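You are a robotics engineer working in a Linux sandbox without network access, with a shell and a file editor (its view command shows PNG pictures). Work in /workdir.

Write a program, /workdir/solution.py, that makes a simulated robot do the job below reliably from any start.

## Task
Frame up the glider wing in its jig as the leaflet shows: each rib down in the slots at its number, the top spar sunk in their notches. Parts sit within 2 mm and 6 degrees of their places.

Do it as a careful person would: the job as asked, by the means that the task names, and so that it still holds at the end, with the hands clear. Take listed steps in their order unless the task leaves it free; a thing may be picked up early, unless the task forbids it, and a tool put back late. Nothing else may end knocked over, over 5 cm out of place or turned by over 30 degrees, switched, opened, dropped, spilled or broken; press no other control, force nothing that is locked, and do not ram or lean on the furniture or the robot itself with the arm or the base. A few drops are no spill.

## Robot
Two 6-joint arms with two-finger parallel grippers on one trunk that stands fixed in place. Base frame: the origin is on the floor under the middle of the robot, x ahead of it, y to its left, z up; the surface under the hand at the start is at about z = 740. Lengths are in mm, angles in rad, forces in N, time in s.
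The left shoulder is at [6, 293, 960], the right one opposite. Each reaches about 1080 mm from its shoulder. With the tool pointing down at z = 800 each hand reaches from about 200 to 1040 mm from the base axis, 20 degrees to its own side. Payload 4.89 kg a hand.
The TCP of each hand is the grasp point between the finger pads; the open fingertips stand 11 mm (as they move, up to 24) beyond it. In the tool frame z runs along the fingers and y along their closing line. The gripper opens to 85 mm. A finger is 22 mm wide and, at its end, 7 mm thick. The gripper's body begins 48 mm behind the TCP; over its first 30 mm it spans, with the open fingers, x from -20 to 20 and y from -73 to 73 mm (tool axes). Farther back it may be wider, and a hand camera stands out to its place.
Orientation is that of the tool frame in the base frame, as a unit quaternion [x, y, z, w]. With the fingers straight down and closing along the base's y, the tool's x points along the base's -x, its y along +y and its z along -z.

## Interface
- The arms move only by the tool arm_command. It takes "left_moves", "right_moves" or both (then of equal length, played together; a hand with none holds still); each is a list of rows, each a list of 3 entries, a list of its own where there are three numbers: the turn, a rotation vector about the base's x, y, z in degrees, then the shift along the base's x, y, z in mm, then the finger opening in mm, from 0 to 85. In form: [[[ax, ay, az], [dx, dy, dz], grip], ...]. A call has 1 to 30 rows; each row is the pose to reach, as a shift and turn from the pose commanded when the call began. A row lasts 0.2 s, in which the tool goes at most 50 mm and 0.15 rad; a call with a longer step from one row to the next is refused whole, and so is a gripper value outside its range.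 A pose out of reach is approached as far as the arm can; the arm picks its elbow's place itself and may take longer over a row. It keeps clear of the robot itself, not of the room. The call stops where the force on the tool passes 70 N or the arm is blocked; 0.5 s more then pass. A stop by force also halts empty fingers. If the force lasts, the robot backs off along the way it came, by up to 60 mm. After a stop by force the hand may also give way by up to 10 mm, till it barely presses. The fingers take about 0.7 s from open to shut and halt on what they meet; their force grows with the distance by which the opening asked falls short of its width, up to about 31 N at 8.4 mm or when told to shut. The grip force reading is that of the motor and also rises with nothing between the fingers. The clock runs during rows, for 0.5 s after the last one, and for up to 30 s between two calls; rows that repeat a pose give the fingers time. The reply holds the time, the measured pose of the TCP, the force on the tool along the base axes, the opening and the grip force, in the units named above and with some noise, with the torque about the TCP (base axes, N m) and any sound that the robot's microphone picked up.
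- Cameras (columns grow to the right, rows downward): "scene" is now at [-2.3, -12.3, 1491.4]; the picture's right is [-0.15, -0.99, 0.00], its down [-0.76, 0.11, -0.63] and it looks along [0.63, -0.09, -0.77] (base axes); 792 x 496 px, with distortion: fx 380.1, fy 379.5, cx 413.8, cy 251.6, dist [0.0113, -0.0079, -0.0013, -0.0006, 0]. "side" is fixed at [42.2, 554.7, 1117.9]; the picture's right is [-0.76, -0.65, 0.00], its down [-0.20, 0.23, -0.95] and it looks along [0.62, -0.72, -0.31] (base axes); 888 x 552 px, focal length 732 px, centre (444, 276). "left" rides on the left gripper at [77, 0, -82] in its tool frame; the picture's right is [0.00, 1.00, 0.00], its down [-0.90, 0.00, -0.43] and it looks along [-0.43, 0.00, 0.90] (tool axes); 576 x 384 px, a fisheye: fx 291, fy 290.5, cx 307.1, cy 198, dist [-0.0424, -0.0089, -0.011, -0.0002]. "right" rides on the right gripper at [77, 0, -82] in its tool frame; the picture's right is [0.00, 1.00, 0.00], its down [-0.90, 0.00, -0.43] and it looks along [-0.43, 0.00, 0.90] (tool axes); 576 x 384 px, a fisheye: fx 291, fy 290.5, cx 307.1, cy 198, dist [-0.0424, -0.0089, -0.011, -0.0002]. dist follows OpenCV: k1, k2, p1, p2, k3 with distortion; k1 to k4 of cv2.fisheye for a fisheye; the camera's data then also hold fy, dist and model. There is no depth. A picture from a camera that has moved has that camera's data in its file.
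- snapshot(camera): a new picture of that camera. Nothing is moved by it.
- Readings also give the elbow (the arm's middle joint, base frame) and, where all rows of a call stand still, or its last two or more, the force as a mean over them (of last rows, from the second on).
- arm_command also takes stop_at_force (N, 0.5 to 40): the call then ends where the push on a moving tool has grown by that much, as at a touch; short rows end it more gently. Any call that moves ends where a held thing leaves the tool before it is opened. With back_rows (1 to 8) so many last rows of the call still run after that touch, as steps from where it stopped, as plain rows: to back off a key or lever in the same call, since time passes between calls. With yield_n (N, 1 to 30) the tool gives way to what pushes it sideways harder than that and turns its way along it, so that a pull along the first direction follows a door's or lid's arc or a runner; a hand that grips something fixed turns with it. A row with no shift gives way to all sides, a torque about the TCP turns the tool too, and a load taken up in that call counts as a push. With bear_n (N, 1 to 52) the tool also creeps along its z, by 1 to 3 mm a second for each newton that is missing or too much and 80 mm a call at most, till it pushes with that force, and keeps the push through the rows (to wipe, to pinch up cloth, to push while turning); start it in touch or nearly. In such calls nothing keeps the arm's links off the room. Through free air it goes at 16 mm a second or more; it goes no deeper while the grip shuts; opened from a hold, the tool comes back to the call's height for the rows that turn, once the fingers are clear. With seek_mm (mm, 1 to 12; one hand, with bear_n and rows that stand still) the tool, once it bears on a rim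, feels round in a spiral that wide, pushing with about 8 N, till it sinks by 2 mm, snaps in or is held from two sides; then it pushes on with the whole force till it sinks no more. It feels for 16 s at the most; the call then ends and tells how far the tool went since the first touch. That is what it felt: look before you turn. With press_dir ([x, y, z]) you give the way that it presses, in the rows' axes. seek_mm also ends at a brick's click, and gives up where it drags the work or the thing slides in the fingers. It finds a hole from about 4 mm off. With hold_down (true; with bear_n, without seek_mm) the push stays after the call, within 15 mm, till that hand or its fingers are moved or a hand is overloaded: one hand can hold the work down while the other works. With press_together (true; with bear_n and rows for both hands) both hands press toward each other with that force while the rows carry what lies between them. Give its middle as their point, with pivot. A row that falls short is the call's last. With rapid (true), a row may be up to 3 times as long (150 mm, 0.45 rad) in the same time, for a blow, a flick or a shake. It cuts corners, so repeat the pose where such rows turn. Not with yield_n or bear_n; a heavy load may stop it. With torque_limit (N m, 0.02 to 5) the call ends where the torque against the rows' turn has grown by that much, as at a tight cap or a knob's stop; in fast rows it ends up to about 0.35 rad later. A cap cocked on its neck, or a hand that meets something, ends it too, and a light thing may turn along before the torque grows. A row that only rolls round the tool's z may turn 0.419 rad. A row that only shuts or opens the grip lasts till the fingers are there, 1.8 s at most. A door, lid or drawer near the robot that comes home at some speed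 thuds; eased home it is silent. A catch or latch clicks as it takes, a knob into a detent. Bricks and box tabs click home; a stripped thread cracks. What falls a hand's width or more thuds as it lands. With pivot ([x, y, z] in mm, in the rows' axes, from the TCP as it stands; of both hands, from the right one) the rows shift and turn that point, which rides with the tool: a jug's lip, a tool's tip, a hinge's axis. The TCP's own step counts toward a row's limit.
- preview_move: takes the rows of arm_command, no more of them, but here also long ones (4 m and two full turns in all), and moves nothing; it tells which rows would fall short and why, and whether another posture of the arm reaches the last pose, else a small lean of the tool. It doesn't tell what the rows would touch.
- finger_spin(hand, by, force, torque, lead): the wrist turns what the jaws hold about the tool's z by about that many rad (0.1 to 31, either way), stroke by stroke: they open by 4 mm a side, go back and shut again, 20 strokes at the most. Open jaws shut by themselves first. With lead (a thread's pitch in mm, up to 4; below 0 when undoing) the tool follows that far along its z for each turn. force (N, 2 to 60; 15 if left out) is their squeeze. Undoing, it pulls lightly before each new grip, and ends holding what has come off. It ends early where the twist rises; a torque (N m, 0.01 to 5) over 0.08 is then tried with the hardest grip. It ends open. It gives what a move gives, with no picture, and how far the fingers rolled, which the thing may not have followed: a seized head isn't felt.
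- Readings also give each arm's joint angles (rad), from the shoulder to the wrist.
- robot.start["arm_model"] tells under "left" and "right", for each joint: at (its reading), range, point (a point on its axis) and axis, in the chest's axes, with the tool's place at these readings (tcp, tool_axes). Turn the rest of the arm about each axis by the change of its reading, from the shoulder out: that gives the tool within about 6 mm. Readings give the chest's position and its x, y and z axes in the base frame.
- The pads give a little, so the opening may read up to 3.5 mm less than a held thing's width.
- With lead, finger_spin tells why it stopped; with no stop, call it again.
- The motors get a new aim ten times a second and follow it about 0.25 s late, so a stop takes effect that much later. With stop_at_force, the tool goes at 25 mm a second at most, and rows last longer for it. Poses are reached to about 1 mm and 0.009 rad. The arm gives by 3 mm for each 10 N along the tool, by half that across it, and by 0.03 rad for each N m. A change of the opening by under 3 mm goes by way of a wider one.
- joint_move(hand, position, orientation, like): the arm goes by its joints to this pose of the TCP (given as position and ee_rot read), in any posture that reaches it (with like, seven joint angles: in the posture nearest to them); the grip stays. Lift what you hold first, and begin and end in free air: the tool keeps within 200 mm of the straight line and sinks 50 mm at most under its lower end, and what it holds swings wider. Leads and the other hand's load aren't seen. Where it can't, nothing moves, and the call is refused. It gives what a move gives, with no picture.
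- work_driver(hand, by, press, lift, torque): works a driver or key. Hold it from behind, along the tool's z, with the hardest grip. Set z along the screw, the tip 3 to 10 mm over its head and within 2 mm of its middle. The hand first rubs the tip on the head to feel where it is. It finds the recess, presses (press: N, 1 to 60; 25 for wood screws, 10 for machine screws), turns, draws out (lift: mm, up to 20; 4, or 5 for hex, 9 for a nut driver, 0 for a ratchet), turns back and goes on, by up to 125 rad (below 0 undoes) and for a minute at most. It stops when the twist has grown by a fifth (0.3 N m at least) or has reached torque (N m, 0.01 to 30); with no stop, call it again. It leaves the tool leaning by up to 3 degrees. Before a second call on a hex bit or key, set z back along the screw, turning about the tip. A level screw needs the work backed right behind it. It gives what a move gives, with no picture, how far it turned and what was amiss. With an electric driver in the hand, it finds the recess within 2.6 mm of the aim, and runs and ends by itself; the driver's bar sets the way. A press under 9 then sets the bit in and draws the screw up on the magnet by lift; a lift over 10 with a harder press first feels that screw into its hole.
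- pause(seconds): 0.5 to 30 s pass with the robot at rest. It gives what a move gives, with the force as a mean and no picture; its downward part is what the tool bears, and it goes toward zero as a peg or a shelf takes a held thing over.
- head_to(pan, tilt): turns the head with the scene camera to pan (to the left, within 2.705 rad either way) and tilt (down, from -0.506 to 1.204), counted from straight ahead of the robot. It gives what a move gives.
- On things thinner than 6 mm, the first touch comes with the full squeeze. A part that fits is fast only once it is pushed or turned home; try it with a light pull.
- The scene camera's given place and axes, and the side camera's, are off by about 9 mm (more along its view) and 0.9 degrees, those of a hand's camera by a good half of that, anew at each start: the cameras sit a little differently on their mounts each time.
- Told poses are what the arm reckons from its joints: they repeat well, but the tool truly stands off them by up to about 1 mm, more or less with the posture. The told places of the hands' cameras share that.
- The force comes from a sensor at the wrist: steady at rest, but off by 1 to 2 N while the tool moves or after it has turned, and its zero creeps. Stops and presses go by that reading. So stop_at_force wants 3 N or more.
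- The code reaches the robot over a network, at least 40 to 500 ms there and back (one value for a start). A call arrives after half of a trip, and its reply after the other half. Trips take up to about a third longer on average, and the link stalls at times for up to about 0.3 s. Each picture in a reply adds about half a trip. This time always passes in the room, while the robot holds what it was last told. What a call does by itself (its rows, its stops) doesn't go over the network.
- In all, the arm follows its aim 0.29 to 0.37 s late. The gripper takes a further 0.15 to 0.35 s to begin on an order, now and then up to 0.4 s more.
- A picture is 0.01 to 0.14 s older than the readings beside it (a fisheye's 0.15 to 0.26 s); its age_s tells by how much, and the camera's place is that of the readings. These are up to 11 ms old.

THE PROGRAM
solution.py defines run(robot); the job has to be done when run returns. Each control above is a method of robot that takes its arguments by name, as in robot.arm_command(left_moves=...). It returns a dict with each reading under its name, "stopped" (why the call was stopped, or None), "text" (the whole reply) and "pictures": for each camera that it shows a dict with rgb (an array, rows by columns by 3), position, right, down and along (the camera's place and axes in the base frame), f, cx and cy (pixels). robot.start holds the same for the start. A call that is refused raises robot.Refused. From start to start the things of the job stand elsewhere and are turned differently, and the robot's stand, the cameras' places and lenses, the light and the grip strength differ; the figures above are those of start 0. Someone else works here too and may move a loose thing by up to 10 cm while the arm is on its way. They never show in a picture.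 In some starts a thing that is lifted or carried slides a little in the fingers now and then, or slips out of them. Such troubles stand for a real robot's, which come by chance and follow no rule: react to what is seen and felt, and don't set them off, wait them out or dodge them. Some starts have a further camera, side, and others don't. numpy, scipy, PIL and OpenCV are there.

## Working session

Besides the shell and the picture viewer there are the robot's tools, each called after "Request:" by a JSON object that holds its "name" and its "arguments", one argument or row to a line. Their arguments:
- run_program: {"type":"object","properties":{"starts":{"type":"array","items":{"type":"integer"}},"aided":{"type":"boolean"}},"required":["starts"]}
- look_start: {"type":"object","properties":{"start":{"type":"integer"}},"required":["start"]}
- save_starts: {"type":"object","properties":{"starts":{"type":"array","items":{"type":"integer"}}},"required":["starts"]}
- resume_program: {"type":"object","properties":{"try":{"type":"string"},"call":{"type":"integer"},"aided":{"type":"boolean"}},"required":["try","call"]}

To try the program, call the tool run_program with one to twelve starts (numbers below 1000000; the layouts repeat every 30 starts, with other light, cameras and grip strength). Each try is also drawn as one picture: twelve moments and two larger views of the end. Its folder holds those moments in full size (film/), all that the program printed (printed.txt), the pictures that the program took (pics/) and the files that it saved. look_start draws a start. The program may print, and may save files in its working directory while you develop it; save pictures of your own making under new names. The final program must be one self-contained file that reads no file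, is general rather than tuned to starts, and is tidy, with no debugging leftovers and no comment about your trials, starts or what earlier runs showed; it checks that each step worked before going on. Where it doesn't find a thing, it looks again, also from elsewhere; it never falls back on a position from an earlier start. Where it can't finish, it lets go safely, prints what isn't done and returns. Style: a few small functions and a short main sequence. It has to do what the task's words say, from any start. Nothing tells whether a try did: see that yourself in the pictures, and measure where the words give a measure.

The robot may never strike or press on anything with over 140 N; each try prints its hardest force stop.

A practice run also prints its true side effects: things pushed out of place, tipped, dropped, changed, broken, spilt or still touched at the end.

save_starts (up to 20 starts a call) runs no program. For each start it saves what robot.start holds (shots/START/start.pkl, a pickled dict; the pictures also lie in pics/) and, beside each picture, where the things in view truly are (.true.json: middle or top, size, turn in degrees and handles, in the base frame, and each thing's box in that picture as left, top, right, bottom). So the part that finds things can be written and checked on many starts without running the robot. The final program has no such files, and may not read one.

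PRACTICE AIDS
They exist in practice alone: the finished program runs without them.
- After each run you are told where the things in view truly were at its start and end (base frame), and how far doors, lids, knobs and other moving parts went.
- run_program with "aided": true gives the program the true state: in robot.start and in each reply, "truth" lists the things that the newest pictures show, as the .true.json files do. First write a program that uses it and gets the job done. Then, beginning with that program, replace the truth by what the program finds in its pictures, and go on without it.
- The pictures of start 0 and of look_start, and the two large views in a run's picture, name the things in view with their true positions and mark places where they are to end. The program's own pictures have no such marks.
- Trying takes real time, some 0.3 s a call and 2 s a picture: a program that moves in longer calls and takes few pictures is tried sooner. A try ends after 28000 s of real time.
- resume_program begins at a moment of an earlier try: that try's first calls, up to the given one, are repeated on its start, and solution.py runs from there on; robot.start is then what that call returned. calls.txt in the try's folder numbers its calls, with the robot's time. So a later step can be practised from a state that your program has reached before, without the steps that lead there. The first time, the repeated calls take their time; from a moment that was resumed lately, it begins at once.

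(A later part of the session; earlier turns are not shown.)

```bash
cd /workdir && cat src/f_work.py src/z_dev.py
```

```text
# ---------------------------------------------------------------- picking up

# The tool's pose in the part's frame before and after the fingers have squared the part,
# the part's width there, the opening beforehand and the way from the part's middle.
Grip = namedtuple("Grip", "pose squared width opening along")


def grips(part, pose, rolls=(0, 90, -90, 180), leans=(0, -12, 12, -24, 24), near=0, within=0.45):
    """Ways to grip the part as it lies, best first: deep, wide open, upright and near the wanted spot."""
    def cost(choice):
        roll, lean, along, depth, slack = choice
        upright = abs(lean) / 4 + tilt(roll, lean) / 5 + 2 * bool(roll)
        return upright + abs(along - near) / 8 + 1.5 * depth - slack + 6 * sum(abs(along - x) < 25 for x in part.missed)

    def tilt(roll, lean):
        return abs((lying_roll - roll + lean + 180) % 360 - 180)

    lying_roll, spots = roll_of(pose), [x for x in range(-120, 121, 10) if abs(x) <= within * part.length]
    for roll, lean, along, depth, slack in sorted(product(rolls, leans, spots, (-3, 0, 2.5), (12, 7, 4)), key=cost):
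        if tilt(roll, lean) > 48:
            continue
        section = apply(turn(x=roll), part.shape.points[abs(part.shape.points[:, 0] - part.middle[0] - along) < 11])
        low, high = section.min(0), section.max(0)
        tip = part.tip_z + depth + 3 if not roll else low[2] + depth
        if tip < high[2] - 10 or tip <= low[2] + 0.5:
            width = high[1] - low[1]
            frame = turn(x=-roll) @ shift(part.middle[0] + along, low[1] + width / 2, tip)
            for end in (0, 180):
                tool = turn(z=end) @ shift(z=fingertip(width)) @ DOWN
                yield Grip(frame @ turn(x=lean) @ tool, frame @ tool, width, round(width + slack), along)


def feasible(bench, arm, part, pose, grip):
    """Whether the arm reaches this grip on the part at this pose, with room for its open fingers."""
    if not arm.reaches(pose @ grip.pose):
        return False
    points = apply(shift(z=3) @ pose @ grip.pose, gripper_shape(grip.opening).points)
    return points[:, 2].min() > bench.table[2, 3] + 1.5 and distance(bench.things(part), points).min() > 1.5


def fitting_grips(bench, part):
    """The grips with which the right hand can put the part in its place."""
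    home = bench.jig @ part.home
    return (grip for grip in grips(part, home, (0,), (0,), within=0.25) if feasible(bench, bench.right, part, home, grip))


def first_feasible(bench, arm, part, choices):
    return next((grip for grip in choices if feasible(bench, arm, part, part.pose, grip)), None)


def close_on(bench, arm, part, grip):
    """From just short of the grip, check that the part is still there, go in and close the fingers."""
    views, others = [arm.look()], bench.around(part)
    across = np.abs(grip.pose[:3, :3])
    spread = np.r_[across @ (0.1, 1, 0.02), across @ (0.02, 0.02, 0.5)]
    pose = fit(views, part.shape, part.pose, others, (7, 5, 3, 2, 1.5), spread)
    note('pick', arm.side, support(views, part.shape, pose, others), 'grip', to_vector(grip.pose @ DOWN), grip.width, grip.opening, pose=pose, part=part, views=views)
    if support(views, part.shape, pose, others) < 0.25:
        raise Trouble("it has been moved")
    part.pose, tool = pose, pose @ grip.pose
    arm.move(tool @ shift(z=-22), 15)
    arm.feel(tool @ shift(z=4 if abs(roll_of(grip.squared @ DOWN)) > 45 else 0.5))
    depth = (inv(tool) @ arm.pose)[2, 3]
    if depth > -4:
        arm.grip(0)
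        note('width', arm.width, offset(arm.pose, tool))
        if abs(arm.width - grip.width) < 0.3 * grip.width + 0.5:
            arm.load, arm.in_hand = part, inv(grip.squared @ shift(z=depth))
            return
        arm.grip(grip.opening)
    arm.move(tool @ shift(z=-40), 10)
    part.missed.append(grip.along)
    raise Trouble("the fingers did not get hold of it")


def pick(bench, arm, part, grip):
    bench.make_way(arm, part.pose @ grip.pose)
    arm.opening = grip.opening
    bench.travel(arm, part.pose @ grip.pose @ shift(z=-45))
    close_on(bench, arm, part, grip)
    arm.move(shift(z=35) @ arm.pose, 10)


def let_go(arm, retreat=35):
    part, arm.load = arm.load, None
    part.pose = arm.pose @ arm.in_hand
    arm.grip(arm.width + 8)
    arm.move(arm.pose @ shift(z=-retreat), retreat / 4)


def lay_out(bench, arm):
    """Put the held part down in the open in front of the jig, where both hands reach it."""
    part = arm.load
    tool = turn(z=90 if yaw_and_lean(arm.pose)[0] > 0 else -90) @ DOWN
    corners = apply(tool @ arm.in_hand, part.shape.corners)
    tool = shift(*-corners.mean(0)[:2], -corners[:, 2].min()) @ tool
    tools = [bench.table @ shift(x, y) @ tool for x in (-103, -150, -200) for y in (70, -40)]
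    tool = next((tool for tool in tools if bench.clear(arm, tool, 8)), tools[-1])
    bench.park(bench.left if arm is bench.right else bench.right)
    bench.travel(arm, shift(z=30) @ tool)
    arm.feel(shift(z=-5) @ tool, 4)
    let_go(arm)


def grip_beside(bench, part, along):
    """A grip for fitting the part that keeps clear of fingers that hold it this far from its middle."""
    return next((grip for grip in fitting_grips(bench, part) if abs(grip.along - along) > 28), None)


def offer(bench, part):
    """Hold the part out to the right hand and measure it with that hand's camera; tell whether it is turned as meant."""
    left, right = bench.arms
    roll = roll_of(DOWN @ left.in_hand)
    frame = shift(np.interp(abs(roll), (90, 180), (450, 580)), -20, 1020) @ turn(z=-45 if roll > 0 else 135) @ turn(x=roll / 2)
    bench.park(right)
    bench.travel(left, frame @ shift(*-part.middle) @ inv(left.in_hand))
    note('present', roll, offset(left.pose @ left.in_hand @ shift(*part.middle), frame), left.read('joint angles'))
    views, right.opening = [], 85
    for side in (-45, 45):
        bench.travel(right, frame @ shift(0, side, 135) @ DOWN)
        views.append(right.look())
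    left.check_load()
    twisted = (left.pose @ left.in_hand @ part.twist(angle) for angle in (0, -25, 25, -50, 50, -75, 75))
    found = best((refit(bench, part, views, guess, 20) for guess in twisted), 0.65)
    score, part.pose = polish(bench, part, views, *found)
    note('offered', score, to_vector(inv(left.pose @ left.in_hand) @ part.pose), pose=part.pose, part=part, views=views)
    if score < 0.35:
        raise Trouble("it cannot be made out in the fingers")
    left.in_hand = inv(left.pose) @ part.pose
    return norm(offset(part.pose, frame)[3:]) < 15


def hand_over(bench, part):
    """Pass a part that lay on its side or back from the left hand to the right, which grips it from above."""
    left, right = bench.arms
    offered = offer(bench, part) or offer(bench, part)
    grip = grip_beside(bench, part, apply(inv(left.in_hand), (0, 0, 15))[0] - part.middle[0])
    if not (offered and grip):
        raise Trouble("it cannot be passed to the other hand")
    right.opening = grip.opening + 8
    try:
        right.move(part.pose @ grip.pose @ shift(z=-45), 25)
        close_on(bench, right, part, grip._replace(opening=right.opening))
        note('taken', right.read('joint angles'), right.read('force'))
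        let_go(left, 100)
    finally:
        right.move(right.pose @ shift(z=-80), 25)
    bench.park(left)


def take(bench, part):
    """Get the part into the right hand, held so that it can go into its place; or lay it out for that."""
    left, right = bench.arms
    if abs(roll_of(part.pose)) < 45:
        grip = first_feasible(bench, right, part, fitting_grips(bench, part))
        if grip:
            return pick(bench, right, part, grip)
    elif apply(part.pose, part.middle)[1] > bench.jig[1, 3] - 200:
        sideways = grips(part, part.pose, (90, -90, 180), near=-25)
        grip = first_feasible(bench, left, part, (grip for grip in sideways if abs(grip.along) >= 20))
        if grip and grip_beside(bench, part, grip.along):
            pick(bench, left, part, grip)
            return hand_over(bench, part)
    for arm in (right, left):
        grip = first_feasible(bench, arm, part, grips(part, part.pose))
        if grip:
            pick(bench, arm, part, grip)
            return lay_out(bench, arm)
    raise Trouble("neither hand can grip it where it lies")


# ---------------------------------------------------------------- fitting

def observe(bench, part):
    """Bring the left hand's camera to where it sees the part's place from the side."""
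    frame = shift(*apply(bench.jig @ part.home, part.middle)) @ turn(z=-72 if part.is_rib else -30)
    bench.left.opening = 85
    bench.travel(bench.left, camera_at(frame @ shift(-260, 0, 170), -30))


def place_by_jig(bench, views, others):
    """Correct the views' camera poses by the jig that they show."""
    for view in views:
        in_jig = camera_in_jig(view, bench.jig, others)
        if in_jig is not None:
            view.pose = bench.jig @ in_jig
        else:
            note('no jig')
    return views


def look_at_jig(bench, part):
    """Pictures from both hands, and the things around the part."""
    others = [*bench.things(part), bench.right.solid]
    return place_by_jig(bench, [bench.right.look(), bench.left.look()], [*others, (part.shape, part.pose)]), others


def watch(bench, part):
    """Measure where the held part is; it may have slid or tipped in the fingers."""
    hand = bench.right
    hand.check_load()
    part.pose = hand.pose @ hand.in_hand
    views, others = look_at_jig(bench, part)
    tool = views[0].pose @ views[0].hand[1]

    def slid(pitch, drop):
        guess = tool @ shift(z=18 + drop) @ turn(y=pitch) @ shift(z=-18) @ hand.in_hand
        score, pose = fit_sliding(views, part.shape, guess, others, 36, (3, 0.4, 2, 0.02, 2, 0.15))
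        return score - (0.1 if pitch or drop else 0.03), pose

    stayed = fit(views, part.shape, tool @ hand.in_hand, others, (2.5, 2, 1.5), (0.5, 0.4, 0.5, 0.02, 0.5, 0.15))
    near = best([(support(views, part.shape, stayed, others), stayed), slid(0, 0)])
    score, part.pose = best(chain([near], (slid(*way) for way in product((0, -7, 7, -15, 15), (-4, 4)))), 0.4)
    note('watch', score, 'home', to_vector(inv(bench.jig @ part.home) @ part.pose), 'slid', to_vector(inv(tool @ hand.in_hand) @ part.pose), views=views, part=part, shown=part.pose)
    if score < 0.22:
        raise Trouble("it cannot be made out in the fingers")
    hand.in_hand = inv(tool) @ part.pose


def target(bench, part):
    """The part's place, allowing for where the parts that guide it have come to lie."""
    home = bench.jig @ part.home
    leading, spar, trailing = (other.pose @ inv(bench.jig @ other.home) for other in bench.parts[:3])
    if part is bench.parts[-1]:
        moved = to_vector(inv(home) @ spar @ home)
        return home @ shift(y=moved[1]) @ turn(z=moved[5])
    if part.is_rib:
        nose, notch, tail = ((inv(home) @ moved @ home)[:3, 3] for moved in (leading, spar, trailing))
        slant = (tail[1] - nose[1]) / part.length
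        return home @ shift(notch[0], nose[1] - NOSE_X * slant) @ turn(z=np.degrees(slant))
    return home


def misfit(part, place):
    """The farthest that an end of the part is from that of its place: along, across and up."""
    ends = part.middle + np.outer((-0.5, 0.5), (part.length, 0, 0))
    return np.abs(apply(inv(place) @ part.pose, ends) - ends).max(0)


def line_up(bench, part, place, tolerance):
    """Move the held part to a place in the air, by sight."""
    hand = bench.right
    for _ in range(5):
        if (misfit(part, place) < tolerance).all():
            return
        hand.feel(place @ inv(part.pose) @ hand.pose)
        watch(bench, part)


def lower(bench, part, place):
    """Lower the held part into its guides; a rib's nose is drawn into its slot on the way."""
    hand = bench.right
    poses, holding = [hand.pose], inv(part.pose) @ hand.pose
    for point in [(0.9, 0, 10.5), (-0.7, 0, 9), (-0.4, 0, -0.5)] if part.is_rib else [(0, 0, -0.5)]:
        poses += path(poses[-1], place @ shift(*point) @ holding, 2)
    hand.follow(poses[1:], stop_at_force=8)
    note('force', hand.read('force'))
    watch(bench, part)


def insert(bench, part):
    """Carry the held part over its place, set it into its guides and let go."""
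    hand, place = bench.right, target(bench, part)
    note('target', to_vector(inv(bench.jig @ part.home) @ place))
    if hand.pose[1, 3] < place[1, 3] - 100:
        observe(bench, part)
    bench.travel(hand, place @ shift(z=part.entry + 8 + part.length / 20) @ inv(hand.in_hand))
    observe(bench, part)
    watch(bench, part)
    over = place @ shift(0.9 * part.is_rib, 0, part.entry + 2.5)
    for _ in range(3):
        line_up(bench, part, over, (0.8, 0.7, 1.5))
        lower(bench, part, place)
        if misfit(part, place)[2] < 2.5:
            break
        hand.move(shift(z=over[2, 3] - part.pose[2, 3]) @ hand.pose, 5)
        watch(bench, part)
    else:
        lower(bench, part, place)
    if part is bench.parts[-1]:
        line_up(bench, part, place @ shift(z=0.5), (0.7, 1.5, 2))
    let_go(hand)


def in_place(bench, part):
    """Only the top spar is free to slide lengthwise once it is down; stops hold the other parts."""
    limits = (1.6 if part is bench.parts[-1] else 3.5, 1.6, 1.6)
    return part.pose is not None and abs(roll_of(part.pose)) < 6 and (misfit(part, bench.jig @ part.home) < limits).all()


def seated(bench, part, views, others):
    """Whether the views show the part in its place."""
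    home = bench.jig @ part.home
    poses = [fit(views, part.shape, guess, others, reaches, TIGHT)
             for guess, reaches in ((home, (2.5, 2, 1.5)), (part.pose, (5, 3, 2, 1.5)))]
    score, part.pose = best((support(views, part.shape, pose, others), pose) for pose in poses)
    note('seated' if len(views) == 2 else 'inspected', score, to_vector(inv(home) @ part.pose), misfit(part, home), views=views, part=part, pose=part.pose)
    return score > 0.4 and in_place(bench, part)


def empty_hands(bench):
    bench.check_loads()
    for arm in bench.arms:
        if arm.load:
            lay_out(bench, arm)


def install(bench, part):
    """Find the part and fit it, starting afresh whenever a step goes wrong."""
    for _ in range(10):
        try:
            empty_hands(bench)
            locate(bench, part)
            if in_place(bench, part):
                return
            take(bench, part)
            if bench.right.load:
                insert(bench, part)
                if seated(bench, part, *look_at_jig(bench, part)):
                    return
        except Trouble as trouble:
            print(f"{part.name}: {trouble}")
            if 'to be seen' in str(trouble): break
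    raise Trouble(f"the {part.name} could not be fitted")


def astray(bench, parts):
    """Look the frame over from four sides; tell which of these parts do not sit in their places."""
    middle = bench.jig @ shift(20)
    views = place_by_jig(bench, close_looks(bench, middle) + close_looks(bench, middle @ turn(z=90)), bench.things())
    return [part for part in parts if not seated(bench, part, views, bench.things(part))]


def build(bench):
    """Fit the strips, the ribs and the top spar; go over each of these stages before the next one covers it."""
    for stage in (bench.parts[:3], bench.parts[3:-1], bench.parts[-1:]):
        for part in stage:
            install(bench, part)
        for part in astray(bench, stage):
            install(bench, part)


def withdraw(bench):
    """Put down whatever is held and take both hands away from the work."""
    for step in (empty_hands, lambda bench: bench.park(bench.left), lambda bench: bench.park(bench.right)):
        try:
            step(bench)
        except Trouble as trouble:
            print(f"While withdrawing: {trouble}")


def run(robot):
    bench = Bench(robot)
    try:
        find_jig(bench)
        survey(bench)
        build(bench)
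    except Trouble as trouble:
        missing = ", ".join(part.name for part in bench.parts if not in_place(bench, part))
        print(f"Stopped: {trouble}. Not in place: {missing}.")
    withdraw(bench)




# ---- development recorder
import pickle as _pk, time as _tm, traceback as _tb
_run = run
NOTES = []
class _Rec:
    def __init__(s, robot):
        s._r = robot; s.start = robot.start; s.Refused = robot.Refused; s.log = [('start', {}, robot.start)]
    def __getattr__(s, name):
        def call(**kw):
            r = getattr(s._r, name)(**kw); s.log.append((name, kw, r))
            extra = [l for l in r['text'].split('\n') if l and l != 'taken' and not l.startswith(('t:', 'left_', 'right_', 'left joints', 'right joints', 'chest', 'head'))]
            extra = [l for l in extra if not l.startswith('stops so far') and 'joint 3 at its end' not in l]
            if extra and name != 'preview_move': _out(f'  [{len(s.log)-1}] ' + ' | '.join(extra).replace('the force on the tool changed by as much as was asked; the commanded pose now lies on the row\'s line, as far along as the tool got','touch')[:230])
            return r
        return call
def _out(s):
    _F.write(s + '\n'); _F.flush()
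_print = print
def print(*a):
    _out('>> ' + ' '.join(map(str, a))); _print(*a)
def _fmt(x):
    if isinstance(x, np.ndarray): return '[' + ' '.join(f'{v:.1f}' for v in x.ravel()) + ']'
    return f'{x:.2f}' if isinstance(x, (float, np.floating)) else str(x)
def note(*a, pose=None, part=None, views=(), shown=None):
    s = ' '.join(map(_fmt, a))
    if pose is not None:
        c = apply(pose, part.middle); s += f' @{_fmt(c)} h{heading(pose):.0f} r{roll_of(pose):.0f}'
        key = 'rib' if part.is_rib else 'spar' if 'spar' in part.name else part.name
        T = [t for t in REC.log[-1][2].get('truth', []) if key in t['name'] and (not part.is_rib or abs(max(t['size']) - part.length) < 4 or t['size'][2] < 18)]
        if T:
            t = min(T, key=lambda t: norm(t['centre'] - c)); s += f" err{_fmt(c - t['centre'])} y{t['yaw']:.0f} t{t['tilt']}"
    _out(f'{len(REC.log)-1} ' + s)
    if len(views): NOTES.append((len(REC.log)-1, a[0], part.name, pose if shown is None else shown, [(v.told, v.pose, v.hand[1]) for v in views], [(p.name, p.pose) for p in BENCH.parts], [p for _, p in BENCH.fixtures + BENCH.leaflets]))
_Bench = Bench
def Bench(robot):
    global BENCH
    BENCH = _Bench(robot); return BENCH
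def run(robot):
    global REC, _F
    _F = open('notes.txt', 'w')
    REC = _Rec(robot); t = _tm.process_time()
    try: _run(REC)
    except Exception: print(_tb.format_exc())
    _pk.dump(REC.log, open('log.pkl', 'wb')); _pk.dump(NOTES, open('notes.pkl', 'wb'))
    print('cpu', round(_tm.process_time() - t), 'calls', len(REC.log), 'pics', sum(l[0] == 'snapshot' for l in REC.log))
```

```bash
cd /workdir && cat src/a_geom.py src/b_model.py src/d_arm.py
```

```text
"""Frame up the glider wing: leading edge, bottom spar, trailing edge, ribs 1 to 6, top spar.

The right hand does the work; the left hand's camera watches each part over the jig.
Things are located by fitting the edges of solid models to the hands' pictures.
Poses are 4 x 4 matrices, lengths are in mm and angles in degrees.
"""
from collections import namedtuple
from functools import cache
from itertools import chain, product

import cv2
import numpy as np
from numpy.linalg import inv, norm
from scipy import ndimage
from scipy.optimize import least_squares, linear_sum_assignment
from scipy.spatial import ConvexHull
from scipy.spatial.transform import Rotation

TABLE_Z = 740.0


class Trouble(Exception):
    """A step did not work."""


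# ---------------------------------------------------------------- poses

def shift(x=0.0, y=0.0, z=0.0):
    pose = np.eye(4)
    pose[:3, 3] = x, y, z
    return pose


def turn(x=0.0, y=0.0, z=0.0):
    pose = np.eye(4)
    pose[:3, :3] = cv2.Rodrigues(np.radians([x, y, z]))[0]
    return pose


def from_vector(vector):
    return shift(*vector[:3]) @ turn(*vector[3:])


def to_vector(pose):
    return np.r_[pose[:3, 3], Rotation.from_matrix(pose[:3, :3]).as_rotvec(degrees=True)]


def apply(pose, points):
    return np.asarray(points, float) @ pose[:3, :3].T + pose[:3, 3]


def offset(pose, origin):
    """Shift and turn, in base axes, that lead from origin to pose."""
    return np.r_[pose[:3, 3] - origin[:3, 3], to_vector(pose @ inv(origin))[3:]]


def heading(pose):
    return np.degrees(np.arctan2(pose[1, 0], pose[0, 0]))


def roll_of(pose):
    return np.degrees(np.arctan2(pose[2, 1], pose[2, 2]))


def levelled(pose):
    return shift(*pose[:3, 3]) @ turn(z=heading(pose))


def unit(vectors):
    return vectors / (norm(vectors, axis=-1, keepdims=True) + 1e-12)


def best(scored, enough=np.inf):
    """The (score, thing) with the highest score, or the first whose score is enough."""
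    top = -np.inf, None
    for item in scored:
        top = item if item[0] > top[0] else top
        if top[0] > enough:
            break
    return top


DOWN = turn(y=180)


# ---------------------------------------------------------------- solid models

# Rough colours of faces that look up and of faces that look sideways.
MAT = ((60, 100, 82), (60, 100, 82))
PAPER = ((215, 215, 215), (85, 70, 45))
SHIM = ((105, 108, 115), (42, 42, 44))
RED = ((195, 88, 58), (95, 38, 22))
BALSA = ((215, 198, 165), (112, 96, 70))
SPRUCE = ((205, 168, 110), (110, 85, 48))
PLY = ((190, 162, 122), (80, 64, 42))
BURNT = ((112, 88, 66), (65, 48, 35))
BLACK = ((35, 35, 35), (30, 30, 30))


class Shape:
    """A union of convex solids, each given as (colours, corners), with points along its edges."""

    def __init__(self, solids, spacing=3.0, flanks=None):
        self.solids = solids
        self.corners = np.concatenate([corners for _, corners in solids])
        hulls = [ConvexHull(corners) for _, corners in solids]
        self.planes = [np.unique(hull.equations.round(5) + 0.0, axis=0) for hull in hulls]
        self.paints = [np.array([flanks if flanks and abs(plane[1]) > 0.9 else colours for plane in planes])
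                       for (colours, _), planes in zip(solids, self.planes)]
        self.bounds = np.c_[np.r_[np.eye(3), -np.eye(3)], np.r_[-self.corners.max(0), self.corners.min(0)]]
        samples = np.array([sample for hull in hulls for sample in edge_samples(hull, spacing)])
        points, tangents, first, second = samples.transpose(1, 0, 2)
        outer, inner = self.distance(points + 0.05 * (first + second)) > 0, False
        for face, other in ((first, second), (second, first)):
            onward = 0.1 * unit(other - face * (face * other).sum(1, keepdims=True))
            outer &= self.distance(points + onward - 0.05 * face) > 0
            inner |= (self.distance(points + 0.1 * face + onward) < 0) & (self.distance(points + 0.1 * face - onward) > 0)
        self.points, self.tangents = points[outer | inner], tangents[outer | inner]
        stretch = np.digitize(self.points[:, 0], np.sort(self.corners[:, 0])[[0, -1]] + (15, -15))
        self.ends = (stretch - 1) * (np.abs(self.tangents[:, 0]) > 0.8)  # -1 or 1 on the long edges near either end

    def slices(self, count):
        return np.array_split(self.points[self.points[:, 0].argsort()], count)

    def distance(self, points):
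        """A lower bound of each point's distance from the shape, negative inside."""
        return np.min([(planes[:, :3] @ points.T + planes[:, 3:]).max(0) for planes in self.planes], axis=0)


def edge_samples(hull, spacing):
    """Yield point, direction and the two faces' normals along the edges of a convex solid."""
    normals = hull.equations[:, :3]
    for a, neighbours in enumerate(hull.neighbors):
        for b in neighbours:
            if a < b and normals[a] @ normals[b] < 0.99999:
                start, end = hull.points[np.intersect1d(hull.simplices[a], hull.simplices[b])]
                length = norm(end - start)
                count = max(round(length / spacing), min(int(length / 1.7), 4))
                for share in np.arange(1, count + 1) / (count + 1):
                    yield start + share * (end - start), (end - start) / length, normals[a], normals[b]


def box(xs, ys, zs):
    return np.array([[x, y, z] for x in xs for y in ys for z in zs], float)


def red_block(x, y, half_x, half_y, top, angle=0.0):
    corners = np.r_[box((-half_x, half_x), (-half_y, half_y), (-8, top - 1.5)),
                    box((1.5 - half_x, half_x - 1.5), (1.5 - half_y, half_y - 1.5), (top,))]
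    return RED, apply(shift(x, y) @ turn(z=angle), corners)


# The jig's frame: origin in the middle of the spar's bed, x to the trailing edge, y to rib 1.
STATIONS = 125.0 - 50.0 * np.arange(6)
TAPER = 0.18
SWEEP = np.degrees(np.arctan(TAPER))
BED_HEIGHT = 20.0


def jig_shape():
    solids = [(PAPER, box((-64.6, 128.4), (-151.5, 151.5), (-BED_HEIGHT, -8)))]
    solids += [(SHIM, box((-47, 88.5 + TAPER * y), (y - 7, y + 7), (-8, 0))) for y in STATIONS]
    for y in (-100, 100):
        solids += [red_block(x, y, 3, 7, top) for x, top in ((-47.5, 7), (-27.5, 7), (-6.5, 5), (6.5, 5))]
        solids += [red_block(x + TAPER * y, y, 3, 7, 5, -SWEEP) for x in (62, 88.9)]
        solids += [red_block(x, 1.3875 * y, half, 3.25, top)
                   for x, half, top in ((-37.5, 7.5, 7), (0, 4, 5), (75.5 + 0.247 * y, 11, 5))]
    return Shape(solids)


def fingertip(opening):
    """How far the fingertips stand beyond the TCP."""
    return np.sqrt(57.15 ** 2 - (opening / 2 - 4.9) ** 2) - 32.7


@cache
def gripper_shape(opening):
    half, tip = opening / 2, fingertip(opening)
    linkage = [(half + 1, tip - 37), (half + 13, tip - 37), (half + 31, tip - 47), (69, -72), (69, -92), (6, -80)]
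    finger = [box((-11, 11), (half, half + 7.5), (tip - 38, tip)),
              box((-8, 8), (half + 7, half + 14), (tip - 38, tip - 6)),
              np.array([[x, y, z] for x in (-19.5, 19.5) for y, z in linkage])]
    body = [box((-40, 40), (-42, 42), (-240, -64)), box((40, 105), (-20, 20), (-135, -92))]
    return Shape([(BLACK, corners) for corners in finger + [c * [1, -1, 1] for c in finger] + body], spacing=5)


def prism(profile, xs):
    return np.array([[x, y, z] for x in xs for y, z in profile], float)


def slotted_strip(body, slot_end, slot_mouth):
    """Solids of a strip along x; its profile is given as (y, z) points."""
    (y0, z0), (y1, z1) = slot_end, slot_mouth
    solids = [prism([*body, slot_end, (y0, 0)], (-135, 135))]
    for high, low in zip([135, *(STATIONS - 1.7)], [*(STATIONS + 1.7), -135]):
        solids.append(np.r_[prism([(y0, 0), (y1, 0), (y1, z1 - 1), (y0, z0 - 1)], (low, high)),
                            prism([slot_end, slot_mouth], (low + 1, high - 1))])
    return solids


def leading_edge_shape():
    nose = [(-5.6, 0), (-6.5, 4), (-5.1, 7), (-2.6, 10.1)]
    return Shape([(BALSA, corners) for corners in slotted_strip(nose, (1.7, 12.4), (6.6, 14.6))])


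def trailing_edge_shape():
    solids = slotted_strip([(10, 0), (10, 2)], (-4.2, 6), (-10.1, 7.4))
    return Shape([(BALSA, apply(turn(z=SWEEP), c - np.outer(c[:, 0], [0, TAPER, 0]))) for c in solids])


NOSE_X = -35.7


def rib_shape(length):
    tail = NOSE_X + length
    back = [(tail * share, z) for share, z in ((0.2, 19.8), (0.4, 17.4), (0.7, 12.3), (1, 6))]
    outlines = ([(NOSE_X, 0), (NOSE_X, 12.7), (-24, 17.3), (-13, 20.2), (-3.3, 21), (-3.3, 0)],
                [(-3.3, 6.3), (-3.3, 15), (3.3, 15), (3.3, 6.3)], [(3.3, 0), (3.3, 21), *back, (tail, 0)])
    return Shape([(BURNT, prism(outline, (-1.5, 1.5))[:, [1, 0, 2]]) for outline in outlines], 2.0, flanks=BALSA)


JIG = jig_shape()
RESTS = Shape([(PLY, box((-72, 72), (y - 6, y + 6), (-12, 0))) for y in (-85, 85)]
              + [(PLY, box((-8, 8), (-79, 79), (-12, -9)))])
RACK_SLOTS = np.arange(-80, 81, 32)
RACK = Shape([(PLY, box(xs, (-38, 38), (-10, 0))) for xs in zip([-98, *RACK_SLOTS + 1.9], [*RACK_SLOTS - 1.9, 98])]
             + [(BURNT, box((-98, 98), (-38, 38), (-10, -6)))])
LEAFLET = Shape([((PAPER[0], PAPER[0]), apply(turn(y=28), box((0, 2), (-210, 210), (0, 297))))], spacing=6)
SPAR = Shape([(SPRUCE, box((-135, 135), (-3, 3), (0, 6)))])


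class Part:
    """A piece of the wing: x runs along it, y across its width, z up from its underside."""

    def __init__(self, name, shape, width, home, entry, tip_z, rolls):
        self.name, self.shape, self.width = name, shape, width
        self.home = home  # its place in the jig
        self.entry = entry  # how far over that place its guides begin
        self.tip_z = tip_z  # how far down on it the fingertips reach
        self.rolls = rolls  # the turns about its length in which it can lie
        self.is_rib = name.startswith("rib")
        self.length = np.ptp(shape.corners[:, 0])
        self.middle = (shape.corners.min(0) + shape.corners.max(0)) / 2
        self.pose = None
        self.missed = []  # the spots along it at which a grip has failed

    def twist(self, angle):
        """A turn about the part's own length."""
        return shift(*self.middle) @ turn(x=angle) @ shift(*-self.middle)

    def rolled(self, roll):
        """The pose in which the part lies on the plane z = 0 with its middle over the origin."""
        corners = apply(turn(x=roll), self.shape.corners)
        low, high = corners.min(0), corners.max(0)
        return shift(*-(low + high)[:2] / 2, -low[2]) @ turn(x=roll)


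def wing_parts():
    """The parts in the leaflet's order."""
    spanwise = turn(z=-90)
    return [Part("leading edge", leading_edge_shape(), 13, shift(-37.5) @ spanwise, 7, -2.5, (0, -90, 153, 135, 105, 50, -45, -140)),
            Part("bottom spar", SPAR, 6, spanwise, 5, -2.5, (0, 45)),
            Part("trailing edge", trailing_edge_shape(), 19.7, shift(75.5) @ turn(z=-SWEEP) @ spanwise, 5, -4, (0, 165)),
            *[Part(f"rib {k + 1}", rib_shape(128.7 - 9 * k), 3, shift(0, y), 14.6, 8.5, (90, -90, 45, -45, 0))
              for k, y in enumerate(STATIONS)],
            Part("top spar", SPAR, 6, shift(z=15) @ spanwise, 6, -2.5, (0, 45))]


# ---------------------------------------------------------------- arms

def yaw_and_lean(tool):
    """Split the tool's attitude into a turn about the vertical and a lean away from it."""
    axis = np.cross([0, 0, -1], tool[:3, 2])
    lean = unit(axis) * np.degrees(np.arctan2(norm(axis), -tool[2, 2]))
    return (heading(turn(*-lean) @ tool @ DOWN) + 165) % 360 - 165, lean


def path(origin, goal, step=45):
    """Tool poses on the way to the goal; the wrist never turns through its end stop."""
    (yaw0, lean0), (yaw1, lean1) = yaw_and_lean(origin), yaw_and_lean(goal)
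    start, end = np.r_[origin[:3, 3], lean0, yaw0], np.r_[goal[:3, 3], lean1, yaw1]
    way = end - start
    count = int(max(norm(way[:3]) / step, (norm(way[3:6]) + abs(way[6])) / 8)) + 1
    return [from_vector(v[:6]) @ turn(z=v[6]) @ DOWN for v in np.linspace(start, end, count + 1)[1:]] + [goal]


MOUNT = shift(77, 0, -82) @ turn(y=-25.5) @ turn(z=90)


def camera_at(frame, lean):
    """The tool pose with its camera at the frame's origin; a lean of 25 makes it look down the frame's z."""
    return frame @ turn(y=lean) @ DOWN @ shift(*-MOUNT[:3, 3])


class Arm:
    """One arm; both share the newest readings."""

    def __init__(self, robot, side, readings):
        self.robot, self.side, self.readings = robot, side, readings
        self.base = np.add(readings["chest position"], readings["arm_model"][side]["point"][0])
        self.opening = 85.0
        self.mount_error, self.gains = np.eye(4), np.ones(3)  # of its camera
        self.frame = np.eye(4)  # corrects the poses that the arm reckons from its joints
        self.play = np.zeros(3)  # between the tool's place as told with a picture and as read
        self.load, self.in_hand = None, None

    def read(self, name):
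        return np.array(self.readings[f"{self.side}_{name}"], float)

    @property
    def pose(self):
        attitude = Rotation.from_quat(self.read("ee_rot")).as_rotvec(degrees=True)
        return self.frame @ shift(*self.read("position") + self.play) @ turn(*attitude)

    @property
    def width(self):
        return float(self.read("gripper_width"))

    @property
    def solid(self):
        return gripper_shape(round(self.width)), self.pose

    def reaches(self, tool):
        wrist = apply(tool, (0, 0, -240))
        return norm(wrist - self.base) < 895 and -120 < yaw_and_lean(tool)[0] < (150 if self.side == "right" else 100)

    def bulk(self, tool):
        """Points on the gripper and on its load, with the tool at this pose."""
        points = gripper_shape(round(max(self.width, self.opening))).points
        if self.load:
            points = np.r_[points, apply(self.in_hand, self.load.shape.points)]
        return apply(tool, points)

    def check_load(self):
        if self.load and self.width < 1.2:
            self.load.pose, self.load = None, None
            raise Trouble("it slipped out of the fingers")

    def follow(self, poses, **options):
        """Go through the poses; tell whether nothing stopped the arm."""
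        origin, *poses = inv(self.frame) @ [self.pose, *poses]
        for first in range(0, len(poses), 30):
            steps = [offset(pose, origin) for pose in poses[first:first + 30]]
            rows = [[step[3:].tolist(), step[:3].tolist(), float(self.opening)] for step in steps]
            try:
                self.readings.update(self.robot.arm_command(**{f"{self.side}_moves": rows}, **options))
            except self.robot.Refused as refusal:
                raise Trouble(f"a move was refused ({refusal})") from refusal
            self.check_load()
            if self.readings["stopped"]:
                return False
            origin = poses[first + len(rows) - 1]
        return True

    def move(self, goal, step=45, **options):
        return self.follow(path(self.pose, goal, step), **options)

    def feel(self, goal, force=6):
        """Move slowly till the goal or a touch."""
        self.move(goal, 5, stop_at_force=force)

    def grip(self, opening):
        self.opening = opening
        self.follow([self.pose] * 3)

    def look(self):
        view = View(self.robot.snapshot(camera=self.side)["pictures"][self.side], self.gains)
        self.play = (view.told @ inv(MOUNT))[:3, 3] - self.read("position")
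        view.pose = self.frame @ view.told @ self.mount_error
        view.hand = gripper_shape(round(self.width)), inv(MOUNT @ self.mount_error)
        return view
```

```bash
cd /workdir && cat src/c_see.py src/c_zfit.py src/c_zz.py
```

```text
# ---------------------------------------------------------------- pictures

class View:
    """A picture with its camera."""

    def __init__(self, picture, gains=1.0):
        self.rgb = np.float32(np.multiply(picture["rgb"], gains))
        self.light = 255 * (self.rgb / 255) ** 1.4
        self.focal = np.array([picture["f"], picture.get("fy", picture["f"])])
        self.centre = np.array([picture["cx"], picture["cy"]])
        self.fisheye = picture.get("model") == "fisheye"
        self.dist = np.asarray(picture.get("dist", np.zeros(4)))[:4 if self.fisheye else 2]
        self.told = shift(*picture["position"])
        self.told[:3, :3] = Rotation.from_matrix(np.c_[picture["right"], picture["down"], picture["along"]]).as_matrix()
        self.pose = self.told
        self.hand = None

    @property
    def eye(self):
        return self.pose[:3, 3]

    def stretch(self, radius):
        return np.polyval(np.r_[self.dist[::-1], 1], np.minimum(radius, 1.25) ** 2)

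    def project(self, points):
        local = (points - self.eye) @ self.pose[:3, :3]
        across = np.hypot(local[..., 0], local[..., 1]) + 1e-9
        angle = np.arctan2(across, local[..., 2])
        radius = angle if self.fisheye else np.tan(np.minimum(angle, 1.4))
        return self.centre + self.focal * local[..., :2] * (radius * self.stretch(radius) / across)[..., None]

    def scene(self, things):
        """The things together with the camera's own gripper."""
        return [*things, (self.hand[0], self.pose @ self.hand[1])]

    def covers(self, pixels):
        inside = ((pixels > 4) & (pixels < np.array(self.rgb.shape[1::-1]) - 5)).all(-1)
        return inside & (norm(pixels - self.centre, axis=-1) < self.focal[0] * (0.96 if self.fisheye else 2))

    def unhidden(self, things):
        """0 where the picture shows the things or the camera's own fingers, 1 elsewhere."""
        mask = np.ones(self.rgb.shape[:2], np.float32)

        def blank(corners, rim):
            hull = cv2.convexHull(np.int32(self.project(corners)))
            cv2.polylines(cv2.fillConvexPoly(mask, hull, 0), [hull], True, 0, 2 * rim)

        for _, corners in self.hand[0].solids[:6] if self.hand else []:
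            blank(apply(self.pose @ self.hand[1], corners), 6)
        for shape, pose in things:
            for piece in shape.slices(6):
                blank(apply(pose, piece), 2)
        return mask

    def sample(self, points, hiding=()):
        """The colours seen at a grid of points, and whether each is in sight."""
        pixels = np.float32(self.project(points))
        return (cv2.remap(self.rgb, pixels, None, cv2.INTER_LINEAR),
                cv2.remap(self.unhidden(hiding), pixels, None, cv2.INTER_NEAREST) * self.covers(pixels))


def edges(rgb):
    """How steeply the colour changes across each of eight directions."""
    dy, dx = np.gradient(np.log(rgb + 20), axis=(0, 1))
    return np.dstack([np.abs(np.cos(a) * dy - np.sin(a) * dx).max(2) for a in np.arange(8, dtype="f") * np.pi / 8])


class Plan:
    """A map of a level plane, pieced together from the views that look down on it most steeply."""

    def __init__(self, views, centre, half_x, half_y, cell):
        x, y = np.meshgrid(np.arange(-half_x, half_x, cell), np.arange(-half_y, half_y, cell))
        self.views, self.cell, self.points = views, cell, np.dstack([x, y, 0 * x]) + centre
        colours, seen = zip(*(view.sample(self.points) for view in views))
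        weights = np.array(seen) * [unit(view.eye - self.points)[..., 2] ** 60 for view in views]
        self.weights = weights / (weights.sum(0) + 1e-30)
        self.rgb = np.float32((self.weights[..., None] * colours).sum(0))
        self.warmth = np.log((self.rgb[..., 0] + 10) / (self.rgb[..., 1] + 10))

    def kernel(self, outlines, angle):
        """Mean over the turned outlines less the mean over a rim around them."""
        flat = [apply(turn(z=angle), corners)[:, :2] / self.cell for corners in outlines]
        reach = round(8 / self.cell)
        half = np.abs(np.concatenate(flat)).max(0).astype(int) + reach + 2
        inner = np.zeros(2 * half[::-1] + 1, np.float32)
        for corners in flat:
            cv2.fillConvexPoly(inner, cv2.convexHull(np.int32((corners + half) * 16)), 1, shift=4)
        outer = cv2.dilate(inner, cv2.getStructuringElement(cv2.MORPH_ELLIPSE, (2 * reach + 1,) * 2)) - inner
        return inner / inner.sum() - outer / outer.sum()

    def without(self, likeness, things):
        """The map of likeness with the places of (shape, pose) things blanked."""
        for shape, pose in things:
            cells = (apply(pose, shape.corners) - self.points[0, 0])[:, :2] / self.cell
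            cv2.fillConvexPoly(likeness, cv2.convexHull(np.int32(cells.round())), 0)
        return likeness

    def spot(self, likeness, outlines, angles, reach=np.inf):
        """Score and rough pose of outlines on a map of how much each cell looks like them."""
        found, near = [], np.uint8(norm(self.points - self.points.mean((0, 1)), axis=2) < reach)
        for angle in angles:
            scores = cv2.filter2D(np.float32(likeness), -1, self.kernel(outlines, angle), borderType=cv2.BORDER_REPLICATE)
            _, score, _, cell = cv2.minMaxLoc(scores, near)
            found.append((score, shift(*self.points[cell[::-1]]) @ turn(z=angle)))
        return best(found)

    def jig(self, angles=range(0, 360, 3), reach=np.inf):
        blocks = [corners for colours, corners in JIG.solids if colours is RED]
        return self.spot(np.interp(self.warmth - np.median(self.warmth), (0.15, 0.55), (0, 1)), blocks, angles, reach)

    def stand(self, shape, taken, angles):
        bare = self.without(np.interp(self.warmth, (-0.2, 0.05), (0, 1)), taken)
        return self.spot(bare, [corners for _, corners in shape.solids if corners[:, 2].max() > -8], angles)[1]

    def leaflet(self, taken, tint):
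        """The leaflet's foot, where the green of the mat or the yellow of the table gives way to the tint of its paper."""
        paper = np.exp(-((np.log((self.rgb[..., 0] + 10) / (self.rgb[..., 2] + 10)) - tint) / 0.1) ** 2)
        return self.spot(self.without(paper, taken), [box((0, 30), (-210, 210), (0,))], range(-30, 31), 260)[1]

    def wood(self, taken):
        """How much each cell looks like pale wood, leaving out the things that are taken."""
        warm = np.interp(self.warmth, (-0.1, -0.02, 0.3, 0.45), (0, 1, 1, 0))
        return self.without(warm * np.interp(self.rgb[..., 0], (90, 130), (0, 1)), taken)

    def changes(self, earlier, taken):
        """How many edges lie about each cell that earlier views from the same places lack, outside of the taken things."""
        total = 0
        for view, before, weight in zip(self.views, earlier, self.weights):
            (now, free), (then, _) = view.sample(self.points, taken), before.sample(self.points)
            gain = edges(now) - 1.3 * cv2.dilate(edges(then), None)
            total += weight * free * np.interp(gain, (0.02, 0.08), (0, 1)).mean(2)
        return np.minimum(6 * cv2.GaussianBlur(total, None, 5 / self.cell), 1)

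    def bars(self, likeness, length, width, count):
        """Poses of the clearest bars on a map of likeness."""
        layers, size = np.float32(np.dstack([self.rgb, likeness])), int(np.hypot(*likeness.shape))
        side, long, found = round((width / 2 + 3.5) / self.cell), round(length / self.cell) | 1, []
        for angle in np.arange(0, 180, 400 / length):
            frame = shift(*np.array(likeness.shape[::-1]) / 2) @ turn(z=angle) @ shift(-size / 2, -size / 2)
            turned = cv2.blur(cv2.warpAffine(layers, inv(frame)[:2, [0, 1, 3]], (size, size)), (5, 1))
            up, down = (turned - np.roll(turned, k, axis=0) for k in (-side, side))
            both, *each = (cv2.transform(square, np.float32([[1, 1, 1, 0]])) for square in (up * down, up ** 2, down ** 2))
            contrast = both.clip(0) / np.sqrt(np.maximum(*each) + 1)
            ridge = turned[..., 3] * contrast / (contrast + 18)
            thick, longer = round(width / 2 / self.cell) | 1, round(1.25 * long) | 1
            score = 2.5 * cv2.blur(ridge, (long, thick)) - 1.5 * cv2.blur(ridge, (longer, thick)) * longer / long
            for _ in range(3):
                _, top, _, cell = cv2.minMaxLoc(score)
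                found.append((top, shift(*self.points[0, 0] + self.cell * apply(frame, (*cell, 0))) @ turn(z=angle)))
                cv2.ellipse(score, (cell, (long, 3 * side), 0), 0, -1)
        chosen = []
        for top, pose in sorted(found, key=lambda bar: -bar[0]):
            if all(norm((inv(other) @ pose)[:2, 3] / (length / 3, 9)) > 1 for other in chosen):
                chosen.append(pose)
                if len(chosen) == count:
                    break
        return chosen


# ---------------------------------------------------------------- fitting models to pictures

def entry(planes, eye, rays):
    """Where rays enter a convex solid (inf for a miss), and through which face."""
    slope = planes[:, :3] @ rays.T + 1e-12
    depth = -(planes[:, :3] @ eye + planes[:, 3])[:, None] / slope
    fronts = np.where(slope < 0, depth, 0)
    near = fronts.max(0)
    return np.where(near < np.where(slope > 0, depth, np.inf).min(0), near, np.inf), fronts.argmax(0)


def distance(things, points):
    return np.min([shape.distance(apply(inv(pose), points)) for shape, pose in things], axis=0)


def cast(things, eye, rays):
    """Depth and expected colour along each ray; the colour is nan where no thing is met."""
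    depth, colour = np.full(len(rays), 1e4), np.full((len(rays), 3), np.nan)
    for shape, pose in things:
        origin, local = apply(inv(pose), eye), rays @ pose[:3, :3]
        near = np.flatnonzero(entry(shape.bounds, origin, local)[0] < depth)
        for paints, planes in zip(shape.paints, shape.planes if len(near) else []):
            reach, face = entry(planes, origin, local[near])
            hit = (reach > 0) & (reach < depth[near])
            upward = np.clip(1.3 * planes[face[hit], :3] @ pose[2, :3], 0, 1)[:, None]
            depth[near[hit]] = reach[hit]
            colour[near[hit]] = upward * paints[face[hit], 0] + (1 - upward) * paints[face[hit], 1]
    return depth, colour


def steps_across(view, things, rays, across):
    """The colours met on a fan of four rays across each edge point, and the three steps between them."""
    probes = rays + np.array([-1, -0.25, 0.25, 1])[:, None, None] * across / view.focal[0]
    depth, colour = cast(view.scene(things), view.eye, probes.reshape(-1, 3))
    depth, colour = depth.reshape(4, -1), colour.reshape(4, -1, 3)
    steps = norm(np.diff(np.where(np.isnan(colour), MAT[0], colour), axis=0), axis=2)
    return colour, np.maximum(steps, 36.0 * (np.abs(np.diff(depth, axis=0)) > [[25], [4], [25]]))


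class Outline:
    """The edge points of a shape that a view should show, with the colour step expected across each."""

    def __init__(self, view, shape, pose, others, margin=1.8):
        points, tangents = apply(pose, shape.points), shape.tangents @ pose[:3, :3].T
        rays, things = unit(points - view.eye), [(shape, pose), *others]
        index = np.flatnonzero(view.covers(view.project(points)) & (np.abs((rays * tangents).sum(1)) < 0.93))
        index = index[cast(view.scene(things), view.eye, rays[index])[0] > norm(points[index] - view.eye, axis=1) - 0.3]
        across = unit(np.cross(rays, tangents))
        colour, steps = steps_across(view, things, rays[index], margin * across[index])
        clean = (steps[1] > 35) & (np.maximum(steps[0], steps[2]) < 0.45 * steps[1])
        self.view, colours, index = view, colour[1:3, clean], index[clean]
        rows = np.r_[np.arange(len(index)), np.flatnonzero(shape.ends[index])]
        self.worth = np.where(np.arange(len(rows)) < len(index), 1.0, -1.0)  # -1: beyond an end, where no edge belongs
        self.colours, index = colours[:, rows], index[rows]
        self.tangents, self.end, self.fan = shape.tangents[index], shape.ends[index], (rays[index], 2 * across[index])
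        self.points = shape.points[index] + np.outer(self.end * (self.worth < 0), (17, 0, 0))

    def discount(self, others):
        """Let points count for less where the other things would show an edge anyway."""
        self.worth[steps_across(self.view, others, *self.fan)[1].max(0) > 35] *= 0.35

    def profiles(self, pose, offsets):
        """Strength of the picture's edges across each point, and how well their colour steps agree."""
        pixels = self.view.project(apply(pose, self.points))
        along = unit(self.view.project(apply(pose, self.points + 0.1 * self.tangents)) - pixels)
        normals = along[:, ::-1] * [-1, 1]
        grid = pixels[:, None] + offsets[:, None] * normals[:, None]
        light = sum(cv2.remap(self.view.light, np.float32(grid + k * along[:, None]), None, cv2.INTER_CUBIC)
                    for k in (-0.6, 0.6)) / 2
        slope = ndimage.gaussian_filter1d(light, 2.5, axis=1, order=1) * 4
        seen = 255 * (np.maximum(light, 0) / 255) ** (1 / 1.4)
        colours = np.where(np.isnan(self.colours), seen[:, [0, -1]].transpose(1, 0, 2), self.colours)
        step = colours[1] - colours[0]
        step /= np.maximum(norm(step, axis=1, keepdims=True), 80)
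        agreement = np.clip(1.2 - norm(step, axis=1)[:, None] + (unit(slope) * step[:, None]).sum(2), 0, 1)
        warmth = ndimage.maximum_filter1d((seen[..., 0] + 5) / (seen[..., 2] + 5), 11, axis=1)
        needed = np.interp(np.fmax(*self.colours[..., 0] / self.colours[..., 2]), (1.3, 1.8), (0.8, 1.16))
        agreement *= np.interp(warmth - needed[:, None], (-0.07, 0.05), (0, 1))
        return pixels, normals, norm(slope, axis=2), agreement

    def match(self, pose, reach):
        """Find each point's edge within reach pixels of where the pose puts it."""
        offsets = np.arange(-reach - 2, reach + 2.01, 0.25)
        pixels, self.normals, strength, agreement = self.profiles(pose, offsets)
        peaks = (strength >= ndimage.maximum_filter1d(strength, 3, axis=1)) & (np.abs(offsets) <= reach)
        merit = peaks * strength * agreement
        best, rows = (merit * np.exp(-0.5 * (offsets / reach) ** 2)).argmax(1), np.arange(len(pixels))
        before, peak, after = (strength[rows, best + k] for k in (-1, 0, 1))
        exact = offsets[best] + np.clip(0.125 * (before - after) / np.minimum(before - 2 * peak + after, -1e-6), -1, 1)
        self.found = pixels + exact[:, None] * self.normals
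        self.trust = np.clip((merit[rows, best] - 2) / 5, 0, 1)

    def misses(self, pose):
        return ((self.view.project(apply(pose, self.points)) - self.found) * self.normals).sum(1)


def outlines(views, shape, pose, others, margin=1.8):
    made = [Outline(view, shape, pose, others, margin) for view in views]
    return [outline for outline in made if len(outline.points)]


def solve(misses, trust, start, spread, tolerance):
    """Robust least squares for a change that is expected to be zero within its spread."""
    change = np.array(start, float)
    base = misses(change)
    slopes = np.array([misses(change + 0.01 * axis) - base for axis in np.eye(len(change))]).T / 0.01
    prior = np.diag(1 / np.square(spread))
    for _ in range(8):
        miss = base + slopes @ (change - start)
        weighted = slopes.T * trust / (1 + (miss / tolerance) ** 2)
        change -= np.linalg.solve(weighted @ slopes + prior, weighted @ miss + prior @ change)
    return change


LOOSE = (10, 10, 10, 10, 10, 10)
TIGHT = (1, 1, 1, 0.1, 0.5, 0.3)


def fit(views, shape, guess, others=(), reaches=(5, 3, 2, 1.5), spread=LOOSE):
    """The pose near the guess at which the shape's edges lie on those in the views."""
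    change = np.zeros(6)
    for reach in reaches:
        pose = guess @ from_vector(change)
        seen = outlines(views, shape, pose, others, 1.8 if reach < 4 else 0.6)
        for outline in seen:
            outline.match(pose, reach)
        if seen:
            change = solve(lambda c: np.concatenate([o.misses(guess @ from_vector(c)) for o in seen]),
                           np.concatenate([o.trust * (o.worth > 0) for o in seen]), change, spread, reach / 4)
    return guess @ from_vector(change)


def share_seen(seen, pose):
    """The share of the edges that should show and do.

    The short cross edges count as much as the long ones, which have to run up to both ends and stop there.
    """
    if sum(len(outline.points) for outline in seen) < 12:
        return 0.0
    for outline in seen:
        outline.match(pose, 2.5)
    worth, end = np.concatenate([o.worth for o in seen]), np.concatenate([o.end for o in seen])
    hits = np.concatenate([o.trust * np.exp(-o.misses(pose) ** 2) for o in seen]) * worth * np.abs(worth)
    lengthwise = np.concatenate([np.abs(o.tangents[:, 0]) > 0.8 for o in seen])
    groups = (lengthwise & (worth > 0), 5), (~lengthwise, 5), (end < 0, 3), (end > 0, 3)
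    long, cross, *ends = ((hits[group].sum() + 1.5) / (worth[group].clip(0).sum() + doubt) for group, doubt in groups)
    return np.sqrt(long * cross) * np.interp(min(ends) / long, (0.15, 0.55), (0.7, 1))


def support(views, shape, pose, others=()):
    return share_seen(outlines(views, shape, pose, others), pose)


def own_support(views, shape, pose, others):
    """The share of the shape's edges that show and that the other things do not account for."""
    seen = outlines(views, shape, pose, others, 0.6)
    for outline in seen:
        outline.discount(others)
    return share_seen(seen, pose)


def wooden(views, shape, pose):
    """The share of the shape's middle line that has the warm colour of wood, or is too bright to tell."""
    line = apply(pose, [[piece.mean(0) for piece in shape.slices(16)]])
    rgb, seen = map(np.concatenate, zip(*(view.sample(line) for view in views)))
    needed = np.interp(rgb[..., 1], (150, 190, 225), (1.17, 1.06, 0.8))
    return np.average(rgb[..., 0] > needed * rgb[..., 2], weights=seen + 1e-6)


def fit_sliding(views, shape, guess, others, travel, spread):
    """Support and pose of a long shape that may lie up to travel farther along than guessed."""
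    pose = fit(views, shape, guess, others, (7, 4, 2.5), spread)
    seen = outlines(views, shape, pose, others)
    if share_seen(seen, pose) > 0.12:
        slide = max(np.arange(-travel, travel + 1, 2), key=lambda x: share_seen(seen, pose @ shift(x)))
        pose = fit(views, shape, pose @ shift(slide), others, (3, 2, 1.5), spread)
    return support(views, shape, pose, others), pose


def camera_in_jig(view, jig, others=(), reaches=(5, 3, 2, 1.5), spread=(2, 2, 1, 0.02, 0.02, 0.2)):
    """The camera's pose in the jig's frame, from the picture; None if the jig's edges do not fit."""
    seen_at = fit([view], JIG, jig, others, reaches, spread)
    return inv(seen_at) @ view.pose if support([view], JIG, seen_at, others) > 0.45 else None


def hand_eye(told, in_jig):
    """The camera's mounting error and the jig's pose that reconcile told and seen camera poses."""
    rough = levelled(told[0] @ inv(in_jig[0]))

    def misses(x):
        gaps = [to_vector(inv(rough @ from_vector(x[6:]) @ seen) @ pose @ from_vector(x[:6]))
                for pose, seen in zip(told, in_jig)]
        return np.r_[(np.array(gaps) * [1, 1, 1, 4, 4, 4]).ravel(), 0.03 * x[:3]]

    x = least_squares(misses, np.zeros(12), loss="cauchy", f_scale=2).x
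    return from_vector(x[:6]), rough @ from_vector(x[6:])


def lying(bar, length, plan, things, table_z):
    """The pose of a bar seen on the plan, lowered along the lines of sight till it rests on something."""
    ends = apply(bar, [(-length / 2, 0, 0), (length / 2, 0, 0)])
    eyes = np.array([min((view.eye for view in plan.views), key=lambda eye: norm(eye - end)) for end in ends])
    along, slopes = np.linspace(-0.5, 0.5, 60), np.linspace(-70, 70, 141)
    for _ in range(2):
        sky = ends.mean(0) + (0, 0, 5000)
        rays = unit(np.linspace(*ends, len(along)) - sky)
        ground = np.maximum(sky[2] + cast(things, sky, rays)[0] * rays[:, 2], table_z)
        middles = (ground - np.outer(slopes, along)).max(1)
        heights = middles.min() + slopes[middles.argmin()] * along[[0, -1]]
        ends = eyes + (ends - eyes) * ((heights + 6 - eyes[:, 2]) / (ends - eyes)[:, 2])[:, None]
    x, y, z = unit(ends[1] - ends[0])
    return shift(*ends.mean(0) - (0, 0, 6)) @ turn(z=np.degrees(np.arctan2(y, x))) @ turn(y=-np.degrees(np.arcsin(z)))
```

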